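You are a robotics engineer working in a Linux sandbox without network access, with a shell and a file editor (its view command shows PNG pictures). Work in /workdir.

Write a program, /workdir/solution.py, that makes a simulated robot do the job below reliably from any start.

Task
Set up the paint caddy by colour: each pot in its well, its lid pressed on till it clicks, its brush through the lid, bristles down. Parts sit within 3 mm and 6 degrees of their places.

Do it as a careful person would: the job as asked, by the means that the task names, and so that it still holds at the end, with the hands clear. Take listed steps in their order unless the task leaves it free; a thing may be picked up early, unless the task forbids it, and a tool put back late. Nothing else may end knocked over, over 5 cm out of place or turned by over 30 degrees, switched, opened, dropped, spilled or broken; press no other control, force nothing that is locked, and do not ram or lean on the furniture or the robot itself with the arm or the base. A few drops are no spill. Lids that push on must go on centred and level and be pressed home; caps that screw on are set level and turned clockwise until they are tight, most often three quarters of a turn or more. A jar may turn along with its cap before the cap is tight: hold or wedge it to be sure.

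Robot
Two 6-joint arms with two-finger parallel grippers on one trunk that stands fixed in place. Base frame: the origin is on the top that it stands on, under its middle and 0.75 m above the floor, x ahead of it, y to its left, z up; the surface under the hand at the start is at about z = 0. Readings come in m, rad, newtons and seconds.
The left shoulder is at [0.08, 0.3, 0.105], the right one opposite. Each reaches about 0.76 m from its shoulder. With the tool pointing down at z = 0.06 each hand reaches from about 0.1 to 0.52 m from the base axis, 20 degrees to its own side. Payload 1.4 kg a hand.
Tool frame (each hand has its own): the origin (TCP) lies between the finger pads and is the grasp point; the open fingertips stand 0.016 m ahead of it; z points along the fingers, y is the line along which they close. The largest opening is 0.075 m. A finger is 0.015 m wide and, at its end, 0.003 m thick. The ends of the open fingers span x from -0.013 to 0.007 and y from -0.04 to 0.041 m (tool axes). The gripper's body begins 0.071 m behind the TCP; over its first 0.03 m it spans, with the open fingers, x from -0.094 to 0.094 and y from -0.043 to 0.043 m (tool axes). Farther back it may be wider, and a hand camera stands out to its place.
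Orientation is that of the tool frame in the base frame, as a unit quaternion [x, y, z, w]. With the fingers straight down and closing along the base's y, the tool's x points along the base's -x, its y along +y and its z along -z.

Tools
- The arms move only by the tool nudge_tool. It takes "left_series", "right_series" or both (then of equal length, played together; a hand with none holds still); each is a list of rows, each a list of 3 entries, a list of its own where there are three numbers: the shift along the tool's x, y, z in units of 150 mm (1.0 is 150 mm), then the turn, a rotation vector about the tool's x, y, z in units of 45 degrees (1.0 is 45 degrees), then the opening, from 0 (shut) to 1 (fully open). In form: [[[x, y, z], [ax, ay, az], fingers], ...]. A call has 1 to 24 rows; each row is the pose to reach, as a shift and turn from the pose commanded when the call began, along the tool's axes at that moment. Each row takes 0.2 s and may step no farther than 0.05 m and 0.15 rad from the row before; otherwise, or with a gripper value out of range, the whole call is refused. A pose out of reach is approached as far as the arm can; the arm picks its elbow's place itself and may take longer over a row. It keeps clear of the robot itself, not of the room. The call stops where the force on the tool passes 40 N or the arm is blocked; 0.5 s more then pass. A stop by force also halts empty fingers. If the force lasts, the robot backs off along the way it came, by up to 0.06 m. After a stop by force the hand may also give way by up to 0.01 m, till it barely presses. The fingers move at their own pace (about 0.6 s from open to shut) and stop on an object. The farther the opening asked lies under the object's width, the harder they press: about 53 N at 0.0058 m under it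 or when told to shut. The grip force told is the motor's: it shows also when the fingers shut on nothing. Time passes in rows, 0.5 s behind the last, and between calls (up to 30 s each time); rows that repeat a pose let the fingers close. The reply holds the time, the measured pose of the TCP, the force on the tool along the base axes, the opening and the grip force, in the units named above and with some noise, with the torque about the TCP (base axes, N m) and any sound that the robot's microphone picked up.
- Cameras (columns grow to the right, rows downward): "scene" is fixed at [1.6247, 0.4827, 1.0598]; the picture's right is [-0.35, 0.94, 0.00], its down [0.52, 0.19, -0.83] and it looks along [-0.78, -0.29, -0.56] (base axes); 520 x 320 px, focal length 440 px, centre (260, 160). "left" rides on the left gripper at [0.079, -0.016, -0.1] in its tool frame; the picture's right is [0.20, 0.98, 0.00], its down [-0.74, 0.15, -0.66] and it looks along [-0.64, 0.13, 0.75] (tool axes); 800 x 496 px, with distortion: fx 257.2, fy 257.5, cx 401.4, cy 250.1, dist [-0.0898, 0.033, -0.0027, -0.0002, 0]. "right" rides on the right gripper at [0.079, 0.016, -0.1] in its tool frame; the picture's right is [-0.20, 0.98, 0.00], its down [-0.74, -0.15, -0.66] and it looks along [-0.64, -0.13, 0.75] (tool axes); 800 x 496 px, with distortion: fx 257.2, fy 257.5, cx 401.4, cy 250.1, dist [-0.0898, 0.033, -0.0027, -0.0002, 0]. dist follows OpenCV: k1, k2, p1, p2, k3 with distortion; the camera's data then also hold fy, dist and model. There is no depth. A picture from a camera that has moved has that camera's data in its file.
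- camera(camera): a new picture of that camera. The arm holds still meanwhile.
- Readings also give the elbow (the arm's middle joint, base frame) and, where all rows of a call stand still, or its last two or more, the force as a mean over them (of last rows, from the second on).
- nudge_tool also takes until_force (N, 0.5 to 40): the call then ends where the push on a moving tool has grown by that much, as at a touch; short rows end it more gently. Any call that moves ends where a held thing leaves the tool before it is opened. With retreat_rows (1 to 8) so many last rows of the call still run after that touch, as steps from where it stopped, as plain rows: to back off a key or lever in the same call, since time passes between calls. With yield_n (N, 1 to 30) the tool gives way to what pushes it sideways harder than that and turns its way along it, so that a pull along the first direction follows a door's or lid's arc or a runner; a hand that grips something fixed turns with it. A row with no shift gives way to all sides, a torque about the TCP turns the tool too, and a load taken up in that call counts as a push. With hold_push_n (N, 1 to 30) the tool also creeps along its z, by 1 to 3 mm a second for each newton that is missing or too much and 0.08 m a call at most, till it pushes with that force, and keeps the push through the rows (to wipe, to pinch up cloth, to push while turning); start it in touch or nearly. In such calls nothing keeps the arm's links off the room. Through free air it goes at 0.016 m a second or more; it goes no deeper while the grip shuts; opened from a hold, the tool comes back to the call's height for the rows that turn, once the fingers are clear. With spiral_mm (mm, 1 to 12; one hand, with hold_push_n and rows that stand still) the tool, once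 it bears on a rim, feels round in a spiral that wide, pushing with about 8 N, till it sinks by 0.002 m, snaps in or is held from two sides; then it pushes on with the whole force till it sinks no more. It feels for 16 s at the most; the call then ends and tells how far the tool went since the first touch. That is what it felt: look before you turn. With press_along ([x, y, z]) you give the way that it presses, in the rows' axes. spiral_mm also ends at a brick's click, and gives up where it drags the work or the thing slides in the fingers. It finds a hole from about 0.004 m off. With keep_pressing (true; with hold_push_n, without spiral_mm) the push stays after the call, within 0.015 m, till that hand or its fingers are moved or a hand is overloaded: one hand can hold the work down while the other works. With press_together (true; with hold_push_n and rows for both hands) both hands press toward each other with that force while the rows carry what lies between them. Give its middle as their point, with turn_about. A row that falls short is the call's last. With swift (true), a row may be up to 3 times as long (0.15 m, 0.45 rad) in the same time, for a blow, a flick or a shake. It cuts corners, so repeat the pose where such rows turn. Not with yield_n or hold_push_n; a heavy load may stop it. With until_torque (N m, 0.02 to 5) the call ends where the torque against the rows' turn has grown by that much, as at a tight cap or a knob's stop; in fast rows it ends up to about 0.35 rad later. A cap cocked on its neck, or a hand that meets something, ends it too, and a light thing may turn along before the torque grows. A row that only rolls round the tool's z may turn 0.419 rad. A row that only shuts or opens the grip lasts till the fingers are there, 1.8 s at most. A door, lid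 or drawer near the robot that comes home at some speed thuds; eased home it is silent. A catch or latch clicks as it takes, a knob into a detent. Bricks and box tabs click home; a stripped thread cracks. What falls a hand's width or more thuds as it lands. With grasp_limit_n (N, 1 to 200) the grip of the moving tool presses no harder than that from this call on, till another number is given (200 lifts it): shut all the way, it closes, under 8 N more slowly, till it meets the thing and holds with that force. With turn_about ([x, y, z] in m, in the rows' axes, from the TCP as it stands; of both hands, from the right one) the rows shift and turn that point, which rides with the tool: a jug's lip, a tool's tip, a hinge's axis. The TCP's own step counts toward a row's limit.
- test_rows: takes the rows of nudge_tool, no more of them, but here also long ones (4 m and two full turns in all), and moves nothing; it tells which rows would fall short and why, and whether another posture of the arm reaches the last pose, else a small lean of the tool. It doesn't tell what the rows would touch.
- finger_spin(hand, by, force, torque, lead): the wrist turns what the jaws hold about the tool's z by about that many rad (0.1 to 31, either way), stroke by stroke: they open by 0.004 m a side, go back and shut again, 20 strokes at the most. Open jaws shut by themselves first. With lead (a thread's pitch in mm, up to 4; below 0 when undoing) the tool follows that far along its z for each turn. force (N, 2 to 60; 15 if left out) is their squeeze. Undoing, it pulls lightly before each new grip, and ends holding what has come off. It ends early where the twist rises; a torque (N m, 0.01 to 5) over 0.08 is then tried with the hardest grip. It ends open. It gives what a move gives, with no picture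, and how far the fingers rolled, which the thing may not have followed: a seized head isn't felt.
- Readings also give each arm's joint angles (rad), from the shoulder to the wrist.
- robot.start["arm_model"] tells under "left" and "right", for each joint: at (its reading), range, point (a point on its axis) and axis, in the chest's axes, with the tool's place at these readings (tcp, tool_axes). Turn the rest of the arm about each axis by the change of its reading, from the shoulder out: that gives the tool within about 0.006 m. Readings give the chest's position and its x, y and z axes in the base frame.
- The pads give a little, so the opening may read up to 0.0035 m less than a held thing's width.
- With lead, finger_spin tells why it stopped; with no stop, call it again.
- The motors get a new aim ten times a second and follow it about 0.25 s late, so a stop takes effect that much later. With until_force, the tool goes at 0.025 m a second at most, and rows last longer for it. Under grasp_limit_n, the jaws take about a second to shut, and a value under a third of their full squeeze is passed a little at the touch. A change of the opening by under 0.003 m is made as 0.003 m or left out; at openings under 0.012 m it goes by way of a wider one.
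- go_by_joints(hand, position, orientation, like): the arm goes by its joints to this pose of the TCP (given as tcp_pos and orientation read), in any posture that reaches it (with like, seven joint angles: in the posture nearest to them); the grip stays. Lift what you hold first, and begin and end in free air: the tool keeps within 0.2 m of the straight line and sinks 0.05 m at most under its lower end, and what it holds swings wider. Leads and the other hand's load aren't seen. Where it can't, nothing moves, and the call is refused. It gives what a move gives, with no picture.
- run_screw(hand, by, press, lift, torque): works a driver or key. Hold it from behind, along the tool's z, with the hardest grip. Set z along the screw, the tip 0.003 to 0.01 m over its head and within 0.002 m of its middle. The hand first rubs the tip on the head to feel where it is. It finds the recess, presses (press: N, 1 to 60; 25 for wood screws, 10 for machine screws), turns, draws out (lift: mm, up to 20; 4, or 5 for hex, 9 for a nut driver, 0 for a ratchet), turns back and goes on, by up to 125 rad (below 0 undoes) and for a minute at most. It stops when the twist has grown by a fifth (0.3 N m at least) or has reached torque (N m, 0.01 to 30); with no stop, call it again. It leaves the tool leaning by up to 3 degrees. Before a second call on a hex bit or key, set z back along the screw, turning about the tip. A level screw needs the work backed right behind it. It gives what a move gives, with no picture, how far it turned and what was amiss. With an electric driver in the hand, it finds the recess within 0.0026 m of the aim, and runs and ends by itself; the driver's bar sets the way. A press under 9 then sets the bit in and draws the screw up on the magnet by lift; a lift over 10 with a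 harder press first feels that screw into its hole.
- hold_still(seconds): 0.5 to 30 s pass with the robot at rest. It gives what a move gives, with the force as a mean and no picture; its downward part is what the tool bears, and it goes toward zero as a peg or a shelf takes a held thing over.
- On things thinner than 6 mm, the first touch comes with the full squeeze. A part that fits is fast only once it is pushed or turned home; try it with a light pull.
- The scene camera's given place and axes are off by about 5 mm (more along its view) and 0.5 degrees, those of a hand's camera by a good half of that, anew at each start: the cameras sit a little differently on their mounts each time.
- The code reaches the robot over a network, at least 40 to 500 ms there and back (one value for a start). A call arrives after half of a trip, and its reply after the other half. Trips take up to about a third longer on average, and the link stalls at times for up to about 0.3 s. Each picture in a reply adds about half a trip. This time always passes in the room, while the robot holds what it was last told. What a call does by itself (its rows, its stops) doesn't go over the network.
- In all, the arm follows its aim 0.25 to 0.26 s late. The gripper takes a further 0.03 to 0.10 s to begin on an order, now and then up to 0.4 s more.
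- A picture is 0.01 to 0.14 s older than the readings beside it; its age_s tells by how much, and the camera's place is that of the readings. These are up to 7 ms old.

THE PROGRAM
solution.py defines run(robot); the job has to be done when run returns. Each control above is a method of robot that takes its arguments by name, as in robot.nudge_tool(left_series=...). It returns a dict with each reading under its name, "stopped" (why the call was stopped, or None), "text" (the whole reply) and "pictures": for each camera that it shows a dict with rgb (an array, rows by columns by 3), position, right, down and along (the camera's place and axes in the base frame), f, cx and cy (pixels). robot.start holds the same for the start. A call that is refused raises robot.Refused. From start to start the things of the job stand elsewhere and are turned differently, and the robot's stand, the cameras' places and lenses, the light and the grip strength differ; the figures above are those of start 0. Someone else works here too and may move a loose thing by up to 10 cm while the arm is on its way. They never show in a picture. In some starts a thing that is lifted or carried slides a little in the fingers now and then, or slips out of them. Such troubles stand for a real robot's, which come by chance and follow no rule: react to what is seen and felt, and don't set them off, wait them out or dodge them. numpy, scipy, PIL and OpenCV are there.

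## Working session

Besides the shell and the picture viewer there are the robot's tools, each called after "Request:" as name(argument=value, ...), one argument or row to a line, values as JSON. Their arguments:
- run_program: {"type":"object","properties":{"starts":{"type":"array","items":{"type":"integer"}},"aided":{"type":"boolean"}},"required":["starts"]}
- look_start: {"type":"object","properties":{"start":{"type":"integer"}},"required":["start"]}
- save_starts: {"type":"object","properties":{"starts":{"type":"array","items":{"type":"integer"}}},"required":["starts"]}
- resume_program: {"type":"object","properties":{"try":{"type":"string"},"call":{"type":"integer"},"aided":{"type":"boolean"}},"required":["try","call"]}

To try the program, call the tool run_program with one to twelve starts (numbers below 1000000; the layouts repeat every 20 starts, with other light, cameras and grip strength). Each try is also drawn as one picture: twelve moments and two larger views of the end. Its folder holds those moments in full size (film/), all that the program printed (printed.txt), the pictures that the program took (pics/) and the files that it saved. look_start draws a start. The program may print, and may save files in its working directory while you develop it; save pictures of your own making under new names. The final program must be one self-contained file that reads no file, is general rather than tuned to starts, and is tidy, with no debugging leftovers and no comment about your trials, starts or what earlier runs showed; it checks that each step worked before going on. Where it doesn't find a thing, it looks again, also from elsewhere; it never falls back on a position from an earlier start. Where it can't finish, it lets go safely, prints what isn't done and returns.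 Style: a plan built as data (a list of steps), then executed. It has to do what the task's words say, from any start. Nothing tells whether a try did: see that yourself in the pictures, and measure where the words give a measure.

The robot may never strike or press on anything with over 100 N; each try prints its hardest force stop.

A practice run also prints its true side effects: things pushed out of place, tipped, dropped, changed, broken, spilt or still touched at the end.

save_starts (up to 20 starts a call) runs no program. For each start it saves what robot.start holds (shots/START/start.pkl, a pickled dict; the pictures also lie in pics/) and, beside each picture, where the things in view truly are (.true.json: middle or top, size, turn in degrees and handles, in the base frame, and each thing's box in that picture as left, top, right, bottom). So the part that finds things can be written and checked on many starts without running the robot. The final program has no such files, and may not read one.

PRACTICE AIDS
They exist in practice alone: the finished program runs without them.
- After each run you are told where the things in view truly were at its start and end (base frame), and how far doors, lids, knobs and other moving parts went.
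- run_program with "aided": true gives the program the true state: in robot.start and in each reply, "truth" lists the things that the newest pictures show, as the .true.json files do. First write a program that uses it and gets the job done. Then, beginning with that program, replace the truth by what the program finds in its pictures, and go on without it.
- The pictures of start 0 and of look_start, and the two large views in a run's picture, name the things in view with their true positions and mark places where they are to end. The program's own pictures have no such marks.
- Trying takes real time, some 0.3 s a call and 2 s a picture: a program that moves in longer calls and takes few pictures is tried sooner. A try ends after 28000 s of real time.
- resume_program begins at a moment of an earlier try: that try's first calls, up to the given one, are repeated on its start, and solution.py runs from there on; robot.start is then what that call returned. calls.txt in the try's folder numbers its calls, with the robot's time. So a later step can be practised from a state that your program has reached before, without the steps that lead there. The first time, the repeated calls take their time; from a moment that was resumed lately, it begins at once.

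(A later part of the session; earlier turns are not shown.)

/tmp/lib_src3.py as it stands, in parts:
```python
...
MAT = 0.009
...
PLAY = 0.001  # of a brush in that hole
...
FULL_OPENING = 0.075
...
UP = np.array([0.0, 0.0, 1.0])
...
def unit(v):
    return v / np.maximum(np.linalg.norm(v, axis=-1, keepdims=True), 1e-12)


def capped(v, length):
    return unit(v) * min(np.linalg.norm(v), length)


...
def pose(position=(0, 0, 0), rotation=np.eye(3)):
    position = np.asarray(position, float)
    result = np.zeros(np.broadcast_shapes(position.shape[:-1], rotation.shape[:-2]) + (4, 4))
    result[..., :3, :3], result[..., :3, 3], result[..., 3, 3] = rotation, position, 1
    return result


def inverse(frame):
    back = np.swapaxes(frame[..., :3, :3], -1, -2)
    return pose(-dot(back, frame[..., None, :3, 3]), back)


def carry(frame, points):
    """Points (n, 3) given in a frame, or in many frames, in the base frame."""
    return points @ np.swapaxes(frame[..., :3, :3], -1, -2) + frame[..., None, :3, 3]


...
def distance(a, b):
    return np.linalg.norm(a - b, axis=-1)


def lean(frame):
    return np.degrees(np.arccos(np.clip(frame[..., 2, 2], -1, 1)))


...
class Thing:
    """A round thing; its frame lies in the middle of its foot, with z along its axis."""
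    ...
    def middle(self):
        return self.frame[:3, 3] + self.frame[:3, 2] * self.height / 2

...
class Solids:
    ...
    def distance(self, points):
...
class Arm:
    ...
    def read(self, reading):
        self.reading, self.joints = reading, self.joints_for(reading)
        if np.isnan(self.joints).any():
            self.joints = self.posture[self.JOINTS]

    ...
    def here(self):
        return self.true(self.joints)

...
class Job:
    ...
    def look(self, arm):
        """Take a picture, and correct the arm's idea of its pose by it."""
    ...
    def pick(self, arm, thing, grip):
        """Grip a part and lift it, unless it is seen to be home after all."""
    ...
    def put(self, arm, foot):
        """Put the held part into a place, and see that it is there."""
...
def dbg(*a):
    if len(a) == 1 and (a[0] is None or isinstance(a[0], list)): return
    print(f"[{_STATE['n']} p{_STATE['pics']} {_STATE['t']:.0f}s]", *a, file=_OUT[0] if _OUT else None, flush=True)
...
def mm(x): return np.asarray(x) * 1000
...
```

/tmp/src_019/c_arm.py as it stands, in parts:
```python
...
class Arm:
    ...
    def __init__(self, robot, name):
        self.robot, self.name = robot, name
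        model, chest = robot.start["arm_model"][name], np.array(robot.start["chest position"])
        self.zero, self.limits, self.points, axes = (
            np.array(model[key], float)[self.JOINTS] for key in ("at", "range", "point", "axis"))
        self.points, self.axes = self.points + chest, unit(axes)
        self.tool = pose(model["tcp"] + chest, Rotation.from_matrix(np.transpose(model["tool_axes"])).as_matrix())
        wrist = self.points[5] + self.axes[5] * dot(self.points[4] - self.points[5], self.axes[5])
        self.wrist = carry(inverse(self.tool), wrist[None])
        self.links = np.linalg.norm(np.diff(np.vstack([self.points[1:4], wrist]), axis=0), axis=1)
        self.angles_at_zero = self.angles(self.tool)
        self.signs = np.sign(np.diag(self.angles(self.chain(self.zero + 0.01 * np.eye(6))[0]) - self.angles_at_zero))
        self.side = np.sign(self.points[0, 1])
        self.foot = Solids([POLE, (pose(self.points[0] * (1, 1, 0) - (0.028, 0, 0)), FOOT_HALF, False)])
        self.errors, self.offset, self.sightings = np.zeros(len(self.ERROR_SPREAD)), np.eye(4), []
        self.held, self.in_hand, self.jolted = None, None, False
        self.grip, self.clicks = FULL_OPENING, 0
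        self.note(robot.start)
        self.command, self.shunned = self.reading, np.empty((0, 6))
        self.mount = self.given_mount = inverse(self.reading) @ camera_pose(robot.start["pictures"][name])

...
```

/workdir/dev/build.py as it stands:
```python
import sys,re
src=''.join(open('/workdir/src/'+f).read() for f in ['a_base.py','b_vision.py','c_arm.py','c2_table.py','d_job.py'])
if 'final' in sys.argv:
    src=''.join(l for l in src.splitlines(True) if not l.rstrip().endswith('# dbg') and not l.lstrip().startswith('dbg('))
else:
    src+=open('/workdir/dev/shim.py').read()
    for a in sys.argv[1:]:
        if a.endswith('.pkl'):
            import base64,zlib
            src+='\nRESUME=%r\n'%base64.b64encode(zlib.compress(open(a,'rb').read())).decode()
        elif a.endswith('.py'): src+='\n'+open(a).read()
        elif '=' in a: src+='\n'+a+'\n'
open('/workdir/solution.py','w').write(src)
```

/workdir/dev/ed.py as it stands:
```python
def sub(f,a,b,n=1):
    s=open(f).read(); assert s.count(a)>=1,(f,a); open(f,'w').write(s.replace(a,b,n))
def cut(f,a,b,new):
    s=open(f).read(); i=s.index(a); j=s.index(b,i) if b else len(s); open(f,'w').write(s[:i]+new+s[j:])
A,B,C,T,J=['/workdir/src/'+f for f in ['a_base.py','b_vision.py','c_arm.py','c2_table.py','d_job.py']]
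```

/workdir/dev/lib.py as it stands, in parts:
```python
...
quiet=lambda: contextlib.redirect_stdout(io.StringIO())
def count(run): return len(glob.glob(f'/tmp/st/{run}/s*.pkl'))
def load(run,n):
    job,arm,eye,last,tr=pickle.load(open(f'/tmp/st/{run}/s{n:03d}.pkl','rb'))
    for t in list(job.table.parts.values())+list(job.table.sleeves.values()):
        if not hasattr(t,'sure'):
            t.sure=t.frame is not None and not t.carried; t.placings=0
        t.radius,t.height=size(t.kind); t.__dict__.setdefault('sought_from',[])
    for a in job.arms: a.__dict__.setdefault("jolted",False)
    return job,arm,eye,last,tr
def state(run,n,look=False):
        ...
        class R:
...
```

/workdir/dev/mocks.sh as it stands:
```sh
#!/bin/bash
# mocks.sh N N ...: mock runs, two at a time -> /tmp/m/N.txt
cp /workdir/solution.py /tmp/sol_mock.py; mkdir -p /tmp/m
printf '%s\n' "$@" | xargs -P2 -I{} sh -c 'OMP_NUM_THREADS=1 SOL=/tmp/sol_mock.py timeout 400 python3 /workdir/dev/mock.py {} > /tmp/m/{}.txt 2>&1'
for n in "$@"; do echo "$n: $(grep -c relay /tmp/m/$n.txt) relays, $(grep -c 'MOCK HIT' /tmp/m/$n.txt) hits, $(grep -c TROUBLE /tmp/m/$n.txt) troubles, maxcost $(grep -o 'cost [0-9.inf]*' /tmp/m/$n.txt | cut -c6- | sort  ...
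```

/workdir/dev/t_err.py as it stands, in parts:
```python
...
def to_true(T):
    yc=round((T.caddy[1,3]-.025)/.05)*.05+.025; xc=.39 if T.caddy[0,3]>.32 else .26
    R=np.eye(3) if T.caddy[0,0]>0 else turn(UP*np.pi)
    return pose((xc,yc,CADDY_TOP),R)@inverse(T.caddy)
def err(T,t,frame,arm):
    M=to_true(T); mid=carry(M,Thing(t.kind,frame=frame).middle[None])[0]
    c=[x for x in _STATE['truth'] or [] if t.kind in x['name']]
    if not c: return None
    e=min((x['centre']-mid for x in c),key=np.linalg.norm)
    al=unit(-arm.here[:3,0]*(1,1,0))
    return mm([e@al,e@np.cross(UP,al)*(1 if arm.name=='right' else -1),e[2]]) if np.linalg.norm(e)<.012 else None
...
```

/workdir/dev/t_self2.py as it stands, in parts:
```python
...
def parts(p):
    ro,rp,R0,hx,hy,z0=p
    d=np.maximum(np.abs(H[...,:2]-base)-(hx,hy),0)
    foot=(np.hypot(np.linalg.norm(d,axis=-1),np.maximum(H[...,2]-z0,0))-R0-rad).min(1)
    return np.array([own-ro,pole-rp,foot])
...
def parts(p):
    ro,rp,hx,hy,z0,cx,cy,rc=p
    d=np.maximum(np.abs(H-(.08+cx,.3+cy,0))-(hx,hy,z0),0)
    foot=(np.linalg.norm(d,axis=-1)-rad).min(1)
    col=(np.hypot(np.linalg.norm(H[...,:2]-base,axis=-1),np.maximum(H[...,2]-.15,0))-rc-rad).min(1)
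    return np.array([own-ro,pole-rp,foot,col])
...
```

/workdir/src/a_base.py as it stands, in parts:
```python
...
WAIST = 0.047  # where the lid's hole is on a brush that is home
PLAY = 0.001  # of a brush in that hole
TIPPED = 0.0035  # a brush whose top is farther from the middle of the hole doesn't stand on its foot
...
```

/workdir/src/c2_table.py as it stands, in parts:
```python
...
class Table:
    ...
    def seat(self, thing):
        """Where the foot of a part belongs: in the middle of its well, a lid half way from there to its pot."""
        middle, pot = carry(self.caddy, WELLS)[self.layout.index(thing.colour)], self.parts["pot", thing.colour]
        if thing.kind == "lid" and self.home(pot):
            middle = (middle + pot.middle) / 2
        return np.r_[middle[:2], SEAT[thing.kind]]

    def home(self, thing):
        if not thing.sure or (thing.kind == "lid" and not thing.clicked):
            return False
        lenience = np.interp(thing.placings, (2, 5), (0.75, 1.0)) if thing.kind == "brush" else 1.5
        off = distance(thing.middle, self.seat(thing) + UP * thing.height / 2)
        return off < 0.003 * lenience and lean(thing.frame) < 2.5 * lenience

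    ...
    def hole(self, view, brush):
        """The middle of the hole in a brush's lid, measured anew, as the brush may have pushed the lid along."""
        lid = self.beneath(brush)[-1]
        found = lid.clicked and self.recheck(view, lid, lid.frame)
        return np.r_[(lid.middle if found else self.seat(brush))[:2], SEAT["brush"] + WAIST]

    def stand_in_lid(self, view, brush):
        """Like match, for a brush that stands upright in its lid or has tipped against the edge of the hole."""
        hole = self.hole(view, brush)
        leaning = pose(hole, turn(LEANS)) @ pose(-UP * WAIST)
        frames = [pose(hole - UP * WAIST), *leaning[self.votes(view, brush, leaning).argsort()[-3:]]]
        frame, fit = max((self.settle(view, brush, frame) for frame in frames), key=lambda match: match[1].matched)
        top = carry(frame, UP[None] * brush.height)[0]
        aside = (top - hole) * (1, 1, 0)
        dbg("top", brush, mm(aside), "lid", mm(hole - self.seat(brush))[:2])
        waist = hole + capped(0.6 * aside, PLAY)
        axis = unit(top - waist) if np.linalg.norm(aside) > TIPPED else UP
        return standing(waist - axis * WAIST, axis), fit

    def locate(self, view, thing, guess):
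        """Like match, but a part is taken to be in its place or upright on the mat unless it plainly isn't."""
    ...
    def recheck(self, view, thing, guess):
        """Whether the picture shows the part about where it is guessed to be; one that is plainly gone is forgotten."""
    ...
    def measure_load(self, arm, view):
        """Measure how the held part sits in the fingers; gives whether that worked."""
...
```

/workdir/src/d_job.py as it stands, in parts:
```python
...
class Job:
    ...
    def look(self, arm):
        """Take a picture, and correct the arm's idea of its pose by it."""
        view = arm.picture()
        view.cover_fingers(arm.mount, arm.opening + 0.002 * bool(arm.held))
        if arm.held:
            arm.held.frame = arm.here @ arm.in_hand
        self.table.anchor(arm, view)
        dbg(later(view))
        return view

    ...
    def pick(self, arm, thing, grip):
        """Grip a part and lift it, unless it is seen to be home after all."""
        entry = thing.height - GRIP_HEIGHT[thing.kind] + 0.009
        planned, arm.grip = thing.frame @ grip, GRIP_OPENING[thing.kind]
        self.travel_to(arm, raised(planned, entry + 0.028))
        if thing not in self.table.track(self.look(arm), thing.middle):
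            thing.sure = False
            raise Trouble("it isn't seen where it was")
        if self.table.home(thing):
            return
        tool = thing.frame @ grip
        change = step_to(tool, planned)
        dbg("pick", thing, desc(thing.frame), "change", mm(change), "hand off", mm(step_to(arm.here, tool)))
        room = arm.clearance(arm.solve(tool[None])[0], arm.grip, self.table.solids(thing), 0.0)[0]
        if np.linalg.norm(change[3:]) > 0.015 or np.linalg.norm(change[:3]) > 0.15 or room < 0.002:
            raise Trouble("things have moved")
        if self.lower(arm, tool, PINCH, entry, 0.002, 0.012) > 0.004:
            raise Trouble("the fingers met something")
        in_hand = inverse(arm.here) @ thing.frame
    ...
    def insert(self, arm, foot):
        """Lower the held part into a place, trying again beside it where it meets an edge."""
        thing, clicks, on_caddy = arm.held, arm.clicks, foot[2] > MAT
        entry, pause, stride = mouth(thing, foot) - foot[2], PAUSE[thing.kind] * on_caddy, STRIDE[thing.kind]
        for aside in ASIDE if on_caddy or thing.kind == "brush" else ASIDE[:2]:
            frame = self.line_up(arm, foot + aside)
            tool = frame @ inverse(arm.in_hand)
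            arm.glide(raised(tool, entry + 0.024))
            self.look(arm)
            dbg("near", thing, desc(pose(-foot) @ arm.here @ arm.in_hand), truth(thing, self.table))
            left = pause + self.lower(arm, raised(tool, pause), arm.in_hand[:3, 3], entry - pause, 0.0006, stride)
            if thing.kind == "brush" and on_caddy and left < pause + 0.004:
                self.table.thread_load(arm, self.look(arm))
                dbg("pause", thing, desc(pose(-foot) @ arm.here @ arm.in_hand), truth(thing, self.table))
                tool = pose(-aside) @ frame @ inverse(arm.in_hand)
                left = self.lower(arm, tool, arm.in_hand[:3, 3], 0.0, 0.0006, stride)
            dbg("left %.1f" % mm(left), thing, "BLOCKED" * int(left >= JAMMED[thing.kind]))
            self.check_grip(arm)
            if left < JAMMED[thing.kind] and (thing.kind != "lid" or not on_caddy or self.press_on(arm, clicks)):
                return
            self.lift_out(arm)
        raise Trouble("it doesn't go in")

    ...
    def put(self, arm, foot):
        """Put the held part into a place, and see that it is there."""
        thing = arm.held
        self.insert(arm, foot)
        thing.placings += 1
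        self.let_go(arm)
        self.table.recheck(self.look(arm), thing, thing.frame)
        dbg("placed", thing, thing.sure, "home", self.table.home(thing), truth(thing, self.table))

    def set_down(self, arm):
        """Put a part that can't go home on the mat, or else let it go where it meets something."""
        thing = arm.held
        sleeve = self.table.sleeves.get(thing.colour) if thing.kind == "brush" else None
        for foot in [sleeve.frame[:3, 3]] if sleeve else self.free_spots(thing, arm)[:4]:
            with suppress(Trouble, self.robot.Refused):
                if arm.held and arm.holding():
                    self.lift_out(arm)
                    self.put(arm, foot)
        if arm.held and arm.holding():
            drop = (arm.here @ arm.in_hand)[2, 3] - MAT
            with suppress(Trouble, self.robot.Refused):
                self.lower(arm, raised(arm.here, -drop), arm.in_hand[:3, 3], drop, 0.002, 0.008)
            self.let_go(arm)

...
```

```bash
cd /workdir; cat > dev/t_chain.py <<'E'
# per brush placing: true - believed (along, outward) at hover / near / pause / placed, from aided runs with threading
exec(open('/workdir/dev/t_err.py').read().split("if __name__")[0])
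np.set_printoptions(precision=1,suppress=True,formatter={'float':lambda x:'%4.1f'%x})
for run in sys.argv[1:]:
    row=[]
    for n in range(40,count(run)+1):
        job,arm,eye,last,tr=load(run,n)
        if arm.held and arm.held.kind=='brush':
            c=arm.held.colour; first=not row
            job,arm,v=state(run,n,'only'); T=job.table
            if first:
                with quiet(): T.measure_load(arm,v)
            e=err(T,arm.held,arm.here@arm.in_hand,arm); al=unit(-arm.here[:3,0]*(1,1,0)); R=np.array([al,np.cross(UP,al)*(1 if arm.name=='right' else -1)])
            tilt=min((x for x in tr if 'brush' in x['name']),key=lambda x:distance(np.array(x['centre']),carry(to_true(T),arm.held.middle[None])[0]))['tilt']
            with quiet(): hole=T.hole(v,arm.held)
            row.append('%s t%d lid%s'%(e[:2],tilt,mm(R@(hole-T.seat(arm.held))))); continue
        if not row: continue
        job,arm,v=state(run,n,'only'); T=job.table; t=T.parts['brush',c]; rel=t.frame
        out=io.StringIO()
        with contextlib.redirect_stdout(out): f,fit=T.locate(v,t,pose(T.seat(t)))
        with quiet(): hole=T.hole(v,t)
        x=min((x for x in tr if 'brush' in x['name']),key=lambda x:distance(np.array(x['centre']),carry(to_true(T),t.middle[None])[0]))
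        w=T.seat(t); true=carry(inverse(to_true(T)),np.array([x['centre']]))[0]-w
        aside=np.array([float(a) for a in out.getvalue().split('top')[1].split('[')[1].split(']')[0].split()])
        print(run,n,c[:3],arm.name[0],'%4.0f'%np.degrees(np.arctan2(al[1],al[0])),'|',row[0],'|',row[-1],'| rel',mm(R@(Thing('brush',frame=rel).middle-w)),'true',mm(R@true),'t%d'%x['tilt'],'lid',mm(R@(hole-w)),'top',R@aside)
        row=[]
E
export OMP_NUM_THREADS=1; python3 dev/t_chain.py 19_318 19_311 19_316 > /tmp/c1.txt & python3 dev/t_chain.py 19_321 19_326 19_328 > /tmp/c2.txt; wait; cat /tmp/c1.txt /tmp/c2.txt
```

```text
19_318 69 gre l  -45 | [ 2.1  0.6] t1 lid[ 0.0  0.0] | [ 2.0  0.0] t1 lid[ 0.3 -0.6] | rel [-0.9  0.5] true [ 2.1 -2.1] t0 lid [ 0.4 -0.8] top [ 0.6 -1.6]
19_318 74 blu l  -37 | [ 1.9  0.6] t1 lid[ 0.0  0.0] | [ 1.9 -0.3] t0 lid[ 0.4 -0.7] | rel [-0.9  0.8] true [ 1.8 -2.6] t0 lid [ 0.6 -0.9] top [ 0.6 -1.5]
19_318 79 pur l  -15 | [ 1.8  0.1] t0 lid[ 0.0  0.0] | [ 2.4 -0.3] t0 lid[ 1.1 -0.6] | rel [-0.4  0.3] true [ 0.7 -1.2] t0 lid [ 0.8 -0.8] top [ 0.6 -0.5]
19_318 84 red l  -60 | [ 2.1  1.2] t1 lid[ 0.2 -0.7] | [ 1.6 -0.1] t1 lid[-0.1 -0.5] | rel [-0.3  0.1] true [ 0.5 -0.9] t0 lid [ 0.2 -0.7] top [ 0.8 -1.2]
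19_318 89 ora l  -53 | [ 2.5  0.5] t0 lid[-0.3 -0.4] | [ 1.7 -0.6] t1 lid[-0.1 -0.4] | rel [-1.2 -0.5] true [ 2.0 -1.0] t1 lid [ 0.0  0.0] top [ 0.7 -1.0]
19_318 94 yel l  -30 | [ 1.8  0.2] t0 lid[-0.1  1.2] | [ 2.3 -0.6] t1 lid[ 0.1  0.4] | rel [-0.3 -0.5] true [ 1.2 -1.9] t0 lid [ 0.3 -0.3] top [ 0.4 -1.5]
19_311 68 yel r   15 | [-1.4  0.5] t1 lid[-1.2  0.8] | [-0.3  0.6] t0 lid[-0.6  0.4] | rel [ 1.6 -0.4] true [-1.0  0.3] t3 lid [ 0.4 -0.6] top [-5.6  1.9]
19_311 73 yel r   22 | [-0.5  0.9] t1 lid[-0.2 -0.7] | [-0.2 -0.3] t1 lid[-0.2 -0.8] | rel [-0.3 -0.8] true [-0.4 -0.9] t2 lid [ 0.0 -0.6] top [-2.8 -3.7]
19_311 78 yel r   23 | [-0.3  0.9] t1 lid[ 0.3 -0.4] | [-0.7  0.0] t1 lid[ 0.5 -0.4] | rel [ 0.0  0.6] true [ 0.9 -0.4] t0 lid [ 0.3 -0.4] top [ 0.8 -0.4]
19_311 83 ora r   30 | [-1.6  1.5] t1 lid[ 0.5  0.5] | [-1.0  1.0] t1 lid[-0.1  0.3] | rel [-0.3  0.1] true [-0.5 -0.9] t0 lid [-0.6  0.2] top [ 0.6 -1.8]
19_311 88 red r   37 | [ 0.2  2.0] t1 lid[ 0.0  0.0] | [ 0.9  0.4] t1 lid[ 1.6  0.0] | rel [-0.3 -0.2] true [ 0.8 -0.6] t0 lid [ 1.4  0.1] top [ 2.2 -2.1]
19_311 93 pur r   22 | [-0.8  0.7] t0 lid[-0.1  0.7] | [-0.5  0.3] t0 lid[-0.3 -0.3] | rel [-0.2 -0.1] true [ 0.9 -0.4] t0 lid [-0.3 -0.4] top [ 0.5 -0.3]
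19_311 98 blu r   37 | [-1.8  2.0] t1 lid[ 0.0  0.0] | [-2.1  0.9] t0 lid[-1.2  0.6] | rel [-0.1 -0.3] true [-0.6 -0.8] t0 lid [-1.3  0.2] top [ 0.9 -1.9]
19_311 103 gre r   45 | [ 1.2  1.1] t1 lid[ 1.1  0.8] | [ 0.8  0.6] t0 lid[ 1.9  0.9] | rel [ 0.0 -0.7] true [-1.4  1.4] t2 lid [ 1.4  1.0] top [-2.8 -0.5]
19_316 70 yel r   22 | [-0.4  0.8] t1 lid[-1.1  0.8] | [-0.1 -0.1] t1 lid[-0.8 -0.2] | rel [-0.0 -0.1] true [ 1.5 -1.7] t0 lid [-0.8 -0.5] top [ 1.2 -1.3]
19_316 75 ora r   30 | [-0.3  1.4] t1 lid[ 0.4 -0.3] | [-0.3  0.6] t1 lid[ 0.3 -0.4] | rel [-0.6 -0.3] true [-0.5 -0.9] t0 lid [-0.9 -0.5] top [ 0.2 -1.0]
19_316 80 red r   37 | [ 0.5  0.6] t1 lid[ 0.0  0.0] | [ 1.9 -0.5] t1 lid[ 1.3  0.1] | rel [ 0.4 -0.6] true [-0.8  0.6] t3 lid [ 1.1  0.1] top [-4.3  1.1]
19_316 86 pur r   30 | [ 0.5  1.0] t1 lid[ 0.0  0.0] | [ 0.2 -0.4] t1 lid[-0.4  0.2] | rel [-0.6 -0.1] true [-0.5 -0.9] t0 lid [-0.5  0.1] top [-1.0 -1.5]
19_316 91 blu r   37 | [-0.6  1.5] t1 lid[ 0.0  0.0] | [-1.7  0.6] t1 lid[-1.1 -0.2] | rel [-0.1  0.1] true [-1.2 -1.6] t0 lid [-1.2 -0.2] top [-0.1 -1.8]
19_316 96 gre r   45 | [ 1.2  1.0] t1 lid[ 1.0  0.1] | [ 1.2  0.3] t1 lid[ 1.3 -0.1] | rel [ 0.0 -0.2] true [-0.0 -1.4] t0 lid [ 1.0 -0.1] top [-0.1 -1.8]
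19_321 66 yel r   15 | [-0.9  0.6] t1 lid[-1.1  0.2] | [-0.3 -0.1] t1 lid[-0.8  0.0] | rel [ 0.4  0.2] true [ 1.6 -1.5] t0 lid [-0.2 -0.6] top [ 0.9 -0.9]
19_321 71 ora r   30 | [-1.0  0.6] t1 lid[ 0.7  0.7] | [-1.1  0.4] t0 lid[ 0.0  0.2] | rel [-0.3  0.3] true [-0.5 -0.9] t0 lid [-1.4 -0.0] top [ 0.3 -1.3]
19_321 76 red r   38 | [ 0.2  1.5] t1 lid[ 0.0  0.0] | [ 0.8  0.7] t1 lid[ 0.7 -0.0] | rel [-0.2  0.2] true [ 0.8 -0.6] t0 lid [ 0.6 -0.0] top [ 1.2 -1.9]
19_321 81 pur r   22 | [ 0.4  0.7] t0 lid[-0.1  1.1] | [ 0.2  0.0] t0 lid[ 0.0  1.0] | rel [ 1.4 -0.2] true [ 1.8 -0.8] t1 lid [ 0.3 -0.6] top [-0.6 -0.6]
19_321 86 blu r   37 | [-1.4  1.5] t1 lid[ 0.0  0.0] | [-1.2  0.4] t1 lid[-1.2  0.1] | rel [-1.3 -0.1] true [-0.6 -0.8] t0 lid [-1.3  0.1] top [ 0.8 -1.1]
19_321 91 gre r   46 | [ 0.3  0.6] t1 lid[ 0.9  1.1] | [-0.3  0.8] t1 lid[ 0.8  1.1] | rel [ 0.3  0.0] true [-1.4  1.5] t0 lid [ 0.3  1.1] top [ 0.1 -1.3]
19_326 66 yel r   15 | [ 0.2  0.7] t1 lid[ 0.0  0.0] | [ 0.4 -0.0] t1 lid[ 0.1 -0.3] | rel [ 0.1  0.2] true [ 1.0 -0.3] t0 lid [-0.0 -0.3] top [ 0.3 -0.7]
19_326 71 ora r   30 | [-1.5  1.6] t0 lid[ 0.2 -0.0] | [-1.4  0.9] t0 lid[-1.0 -0.1] | rel [-0.5  0.1] true [-1.4 -0.4] t0 lid [-1.2 -0.1] top [-0.0 -0.8]
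19_326 76 red r   38 | [ 0.5  1.4] t1 lid[ 0.0  0.0] | [ 1.8  0.7] t0 lid[ 1.1  0.1] | rel [-0.3 -0.2] true [ 0.0  0.0] t0 lid [ 1.0  0.1] top [ 0.2 -1.3]
19_326 81 pur r   22 | [ 0.3  0.8] t0 lid[ 0.0  0.0] | [-0.3  0.7] t0 lid[-0.4 -0.0] | rel [ 0.1  0.2] true [-1.8  0.8] t2 lid [-0.5 -0.0] top [-4.9  1.8]
19_326 86 pur r   23 | [ 0.3  0.5] t0 lid[ 0.0  0.0] | [-0.1  0.4] t0 lid[-0.6  0.3] | rel [ 0.3  0.0] true [ 1.3  0.5] t0 lid [-0.5  0.3] top [ 0.7 -0.7]
19_326 91 blu r   38 | [-0.8  1.2] t1 lid[ 0.1  1.0] | [-1.6  1.0] t0 lid[-0.3  0.8] | rel [-0.4 -0.0] true [-1.4 -0.2] t0 lid [-1.0  0.7] top [-0.6 -1.7]
19_326 96 gre r   46 | [ 0.4  0.6] t1 lid[ 0.6  0.9] | [ 0.4 -0.0] t1 lid[ 0.9  0.7] | rel [-0.9  0.5] true [-0.7  0.7] t0 lid [ 0.3  0.7] top [ 0.1 -1.3]
19_328 72 yel r   22 | [ 2.2  1.1] t1 lid[-0.6  0.6] | [ 0.7  0.1] t0 lid[-0.2  0.9] | rel [-0.3  0.3] true [ 0.9 -0.4] t0 lid [-0.1  0.6] top [ 0.1 -1.2]
19_328 77 ora r   30 | [-0.3  0.6] t0 lid[-0.4  0.6] | [-0.7  0.3] t0 lid[-1.0 -0.1] | rel [-0.1  0.3] true [-0.0  0.0] t0 lid [-1.2 -0.2] top [ 1.1  0.1]
19_328 82 red l  -37 | [-0.3 -0.3] t1 lid[ 0.0  0.0] | [ 0.0 -0.5] t0 lid[-0.2 -1.1] | rel [ 0.5 -0.8] true [ 0.2 -1.4] t0 lid [-0.3 -1.1] top [ 0.7 -0.8]
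19_328 87 pur r   22 | [-0.7  0.8] t0 lid[ 0.0  0.0] | [-0.2 -0.4] t0 lid[-0.8  0.3] | rel [-0.0  0.7] true [-0.4 -0.9] t0 lid [-1.1 -0.5] top [-0.2 -0.1]
19_328 92 blu r   38 | [-0.4  0.1] t0 lid[-0.4  1.0] | [-0.9  0.2] t0 lid[-0.5  0.8] | rel [-0.4 -0.2] true [-0.6 -0.8] t0 lid [-1.0  0.6] top [ 0.4 -1.4]
19_328 97 gre r   46 | [ 0.8  0.6] t1 lid[ 0.1  1.3] | [ 0.3 -0.1] t0 lid[ 0.3  1.2] | rel [ 1.1 -0.2] true [ 1.4  1.4] t0 lid [ 0.1  1.2] top [ 1.6 -0.4]
```

```bash
cd /workdir; cat > dev/t_reg.py <<'E'
exec(open('/workdir/dev/t_err.py').read().split("if __name__")[0])
rows=[]
for run in sys.argv[2:]:
   prev=None
   for n in range(40,count(run)+1):
    job,arm,eye,last,tr=load(run,n)
    was,prev=prev,arm.held and (arm.held.kind,arm.held.colour)
    if arm.held or not was or was[0]!='brush': continue
    job,arm,v=state(run,n,'only'); T=job.table; t=T.parts[was]; rel=t.frame
    out=io.StringIO()
    np.set_printoptions(precision=2)
    with contextlib.redirect_stdout(out): f,fit=T.locate(v,t,pose(T.seat(t)))
    with quiet(): hole=T.hole(v,t)
    M=to_true(T); w=T.seat(t)
    x=min((x for x in tr if 'brush' in x['name']),key=lambda x:distance(np.array(x['centre']),carry(M,w[None])[0]+UP*.075))
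    pots=[p for p in tr if 'pot' in p['name'] and distance(np.array(p['centre'][:2]),np.array(x['centre'][:2]))<.012]
    al=unit(-arm.here[:3,0]*(1,1,0)); R=np.array([al,np.cross(UP,al)*(1 if arm.name=='right' else -1)])
    loc=lambda c: mm(R@(carry(inverse(M),np.array([c]))[0]-w))
    aside=np.array([float(a) for a in out.getvalue().split('top')[1].split('[')[1].split(']')[0].split()])
    rows.append(dict(run=run,n=n,c=was[1],arm=arm.name,true=loc(x['centre']),tilt=x['tilt'],pot=loc(pots[0]['centre']) if pots else np.full(2,np.nan),lid=mm(R@(hole-w)),top=R@aside,rel=mm(R@(rel[:3,3]-w))))
pickle.dump(rows,open(sys.argv[1],'wb'))
E
export OMP_NUM_THREADS=1; python3 dev/t_reg.py /tmp/r1.pkl 13_28 13_30 13_32 13_34 13_36 13_37 13_39 19_311 19_316 19_318 & python3 dev/t_reg.py /tmp/r2.pkl 14_22 14_24 14_27 14_35 14_41 14_46 14_58 19_321 19_326 19_328; wait
python3 - <<'E'
import pickle,numpy as np
np.set_printoptions(precision=2,suppress=True)
R=pickle.load(open('/tmp/r1.pkl','rb'))+pickle.load(open('/tmp/r2.pkl','rb'))
g=lambda k,S: np.array([r[k] for r in S])
U=[r for r in R if r['tilt']<=1]; Tp=[r for r in R if r['tilt']>=2]
print(len(U),len(Tp))
print('upright aside norms',np.sort(np.linalg.norm(g('top',U),axis=1))[-10:],'mean',g('top',U).mean(0),'sd',g('top',U).std(0))
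print('tipped',[(r['tilt'],round(np.linalg.norm(r['top']),1),r['top'].round(1).tolist(),round(np.linalg.norm(r['true']-r['pot']),1)) for r in Tp])
for k in (0,1):
    X=np.c_[g('lid',U)[:,k],g('top',U)[:,k],np.ones(len(U))]; y=g('true',U)[:,k]; c=np.linalg.lstsq(X,y,rcond=None)[0]; print('coef',c,'res',(y-X@c).std())
d=g('true',U)-g('pot',U); ok=np.isfinite(d[:,0]); print('brush-pot',d[ok].mean(0),d[ok].std(0),np.sort(np.linalg.norm(d[ok],axis=1))[-8:])
d=g('pot',U)-g('lid',U); print('pot-lid',d[ok].mean(0),d[ok].std(0))
tn=np.linalg.norm(g('true',U),axis=1)
def cap(v,l): n=np.linalg.norm(v,axis=1,keepdims=True); return v/np.maximum(n,1e-9)*np.minimum(n,l)
for k,l in ((.6,1),(.6,1.5),(.7,1.5),(.8,1.5),(1,1.5),(1,2)):
    e=g('lid',U)+cap(k*g('top',U),l); en=np.linalg.norm(e,axis=1)
    print(k,l,'rms',np.sqrt(((e-g('true',U))**2).mean(0)),'est for true>=2.8',np.sort(en[tn>2.7]),'redo share',[(t,round((en>t).mean(),2)) for t in (1.75,2,2.25,2.5)])
for pre in ('13','14','19'):
    S=[r for r in U if r['run'].startswith(pre)]; d=g('true',S)-g('rel',S); print(pre,len(S),'true-rel foot',d.mean(0),d.std(0),'|true| rms',np.sqrt((g('true',S)**2).sum(1).mean()))
    runs=sorted({r['run'] for r in S}); print('   per run',[ (x,(g('true',[r for r in S if r['run']==x])-g('rel',[r for r in S if r['run']==x])).mean(0).round(1).tolist()) for x in runs])
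E
```

```text
116 12
upright aside norms [2.27 2.44 2.51 2.52 2.57 2.85 3.03 3.07 3.23 4.83] mean [ 0.54 -0.84] sd [1.01 0.65]
tipped [(3, np.float64(8.5), [8.2, -2.1], np.float64(2.8)), (18, np.float64(33.6), [-30.7, 13.6], np.float64(8.9)), (5, np.float64(8.7), [-8.2, 2.8], np.float64(3.2)), (4, np.float64(8.6), [-8.3, -2.3], np.float64(4.2)), (3, np.float64(4.4), [-4.3, -1.0], np.float64(3.6)), (3, np.float64(8.8), [8.7, -1.3], np.float64(2.8)), (2, np.float64(4.9), [-1.9, 4.5], np.float64(2.8)), (3, np.float64(5.9), [-5.6, 1.9], np.float64(2.0)), (2, np.float64(4.7), [-2.8, -3.8], np.float64(1.4)), (2, np.float64(2.8), [-2.7, -0.5], np.float64(2.2)), (3, np.float64(4.4), [-4.2, 1.1], np.float64(2.2)), (2, np.float64(5.2), [-4.8, 1.8], np.float64(2.0))]
coef [0.72 0.52 0.11] res 0.740303940587953
coef [1.35 0.79 0.26] res 0.5363182078021556
brush-pot [ 0.06 -0.43] [0.81 0.7 ] [1.41 1.41 2.   2.   2.   2.   2.24 2.24]
pot-lid [0.31 0.05] [0.56 0.4 ]
0.6 1 rms [0.76 0.59] est for true>=2.8 [1.56 1.64 1.7  1.74 1.83 1.93 1.93 2.09 2.14 2.16 2.16 2.23 2.49] redo share [(1.75, np.float64(0.22)), (2, np.float64(0.1)), (2.25, np.float64(0.03)), (2.5, np.float64(0.0))]
0.6 1.5 rms [0.77 0.6 ] est for true>=2.8 [1.56 1.7  1.83 1.93 1.98 2.02 2.09 2.16 2.23 2.49 2.52 2.6  2.98] redo share [(1.75, np.float64(0.23)), (2, np.float64(0.14)), (2.25, np.float64(0.09)), (2.5, np.float64(0.04))]
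0.7 1.5 rms [0.77 0.6 ] est for true>=2.8 [1.66 1.79 1.95 2.02 2.05 2.15 2.16 2.25 2.4  2.54 2.6  2.69 2.98] redo share [(1.75, np.float64(0.27)), (2, np.float64(0.19)), (2.25, np.float64(0.1)), (2.5, np.float64(0.07))]
0.8 1.5 rms [0.78 0.62] est for true>=2.8 [1.76 1.89 2.02 2.07 2.16 2.16 2.33 2.41 2.54 2.58 2.6  2.72 2.98] redo share [(1.75, np.float64(0.31)), (2, np.float64(0.21)), (2.25, np.float64(0.14)), (2.5, np.float64(0.09))]
1 1.5 rms [0.8  0.68] est for true>=2.8 [1.96 2.02 2.08 2.16 2.31 2.4  2.43 2.54 2.6  2.62 2.66 2.72 2.98] redo share [(1.75, np.float64(0.35)), (2, np.float64(0.25)), (2.25, np.float64(0.18)), (2.5, np.float64(0.1))]
1 2 rms [0.85 0.72] est for true>=2.8 [1.96 2.08 2.31 2.4  2.45 2.6  2.68 2.72 2.93 2.97 3.07 3.21 3.47] redo share [(1.75, np.float64(0.42)), (2, np.float64(0.29)), (2.25, np.float64(0.22)), (2.5, np.float64(0.16))]
13 40 true-rel foot [ 0.56 -0.6 ] [1.   1.08] |true| rms 2.049390153191922
   per run [('13_28', [0.6, -0.8]), ('13_30', [0.9, 0.1]), ('13_32', [0.3, -0.5]), ('13_34', [1.2, -0.5]), ('13_36', [0.5, -1.0]), ('13_37', [-0.0, -0.8]), ('13_39', [0.6, -0.7])]
14 42 true-rel foot [ 0.2  -0.38] [0.72 0.88] |true| rms 1.2724180205607007
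   per run [('14_22', [0.2, -0.8]), ('14_24', [0.4, -0.1]), ('14_27', [0.1, -0.4]), ('14_35', [0.3, -0.0]), ('14_41', [0.3, -0.7]), ('14_46', [-0.4, -0.2]), ('14_58', [0.5, -0.5])]
19 34 true-rel foot [ 0.05 -0.73] [0.81 0.93] |true| rms 1.5624264688580458
   per run [('19_311', [0.3, -0.5]), ('19_316', [-0.1, -1.2]), ('19_318', [0.5, -1.9]), ('19_321', [-0.1, -0.5]), ('19_326', [-0.1, 0.1]), ('19_328', [-0.2, -0.3])]
```

```bash
cd /workdir; python3 - <<'E'
exec(open('dev/ed.py').read())
sub(A,"PLAY = 0.001  #","PLAY = 0.0013  #")
sub(T,"capped(0.6 * aside, PLAY)","capped(0.7 * aside, PLAY)")
sub(T,'''        lenience = np.interp(thing.placings, (2, 5), (0.75, 1.0)) if thing.kind == "brush" else 1.5
''','''        lenience = np.interp(thing.placings, (2, 5), (0, 1)) if thing.kind == "brush" else 2
''')
sub(T,"return off < 0.003 * lenience and lean(thing.frame) < 2.5 * lenience","return off < 0.002 + 0.001 * lenience and lean(thing.frame) < 1 + 1.5 * lenience")
sub(T,'''    def home(self, thing):
''','''    def home(self, thing):
        """Whether a part is in its place. The well holds a pot and its lid; a brush is loose and needs a margin."""
''')
sub(J,'''        if self.table.home(thing):
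            return
        tool = thing.frame @ grip''','''        tool = thing.frame @ grip''')
sub(J,'"""Grip a part and lift it, unless it is seen to be home after all."""','"""Grip a part and lift it."""')
sub(J,'''                    if arm.held:
                        self.put(arm, foot)
                    dbg''','''                    self.put(arm, foot)
                    dbg''')
sub(J,"tool = pose(-aside) @ frame @ inverse(arm.in_hand)","tool = pose(-aside - arm.drift) @ frame @ inverse(arm.in_hand)")
sub(J,'''        self.table.recheck(self.look(arm), thing, thing.frame)
''','''        meant = thing.frame
        if self.table.recheck(self.look(arm), thing, meant) and thing.kind == "brush" and foot[2] > MAT:
            arm.drift += 0.4 * capped((thing.frame - meant)[:3, 3] * (1, 1, 0) - arm.drift, 0.003)
            dbg("drift", mm(arm.drift), "meant", mm(meant[:3, 3] - foot), "got", mm(thing.frame[:3, 3] - foot))
''')
sub(C,'''        self.grip, self.clicks = FULL_OPENING, 0
''','''        self.grip, self.clicks = FULL_OPENING, 0
        self.drift = np.zeros(3)  # by how much its brushes end beside where it means to stand them
''')
E
sed -i 's/a.__dict__.setdefault("jolted",False)/a.__dict__.setdefault("jolted",False); a.__dict__.setdefault("drift",np.zeros(3))/' dev/lib.py
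python3 dev/build.py; bash dev/mocks.sh 10 18
```

```text
10: 0 relays, 0 hits, 0 troubles, maxcost 11.1 MOCK END t=646 pics=93 bad: 0 []
18: 0 relays, 0 hits, 0 troubles, maxcost 10.0 MOCK END t=646 pics=93 bad: 0 []
```

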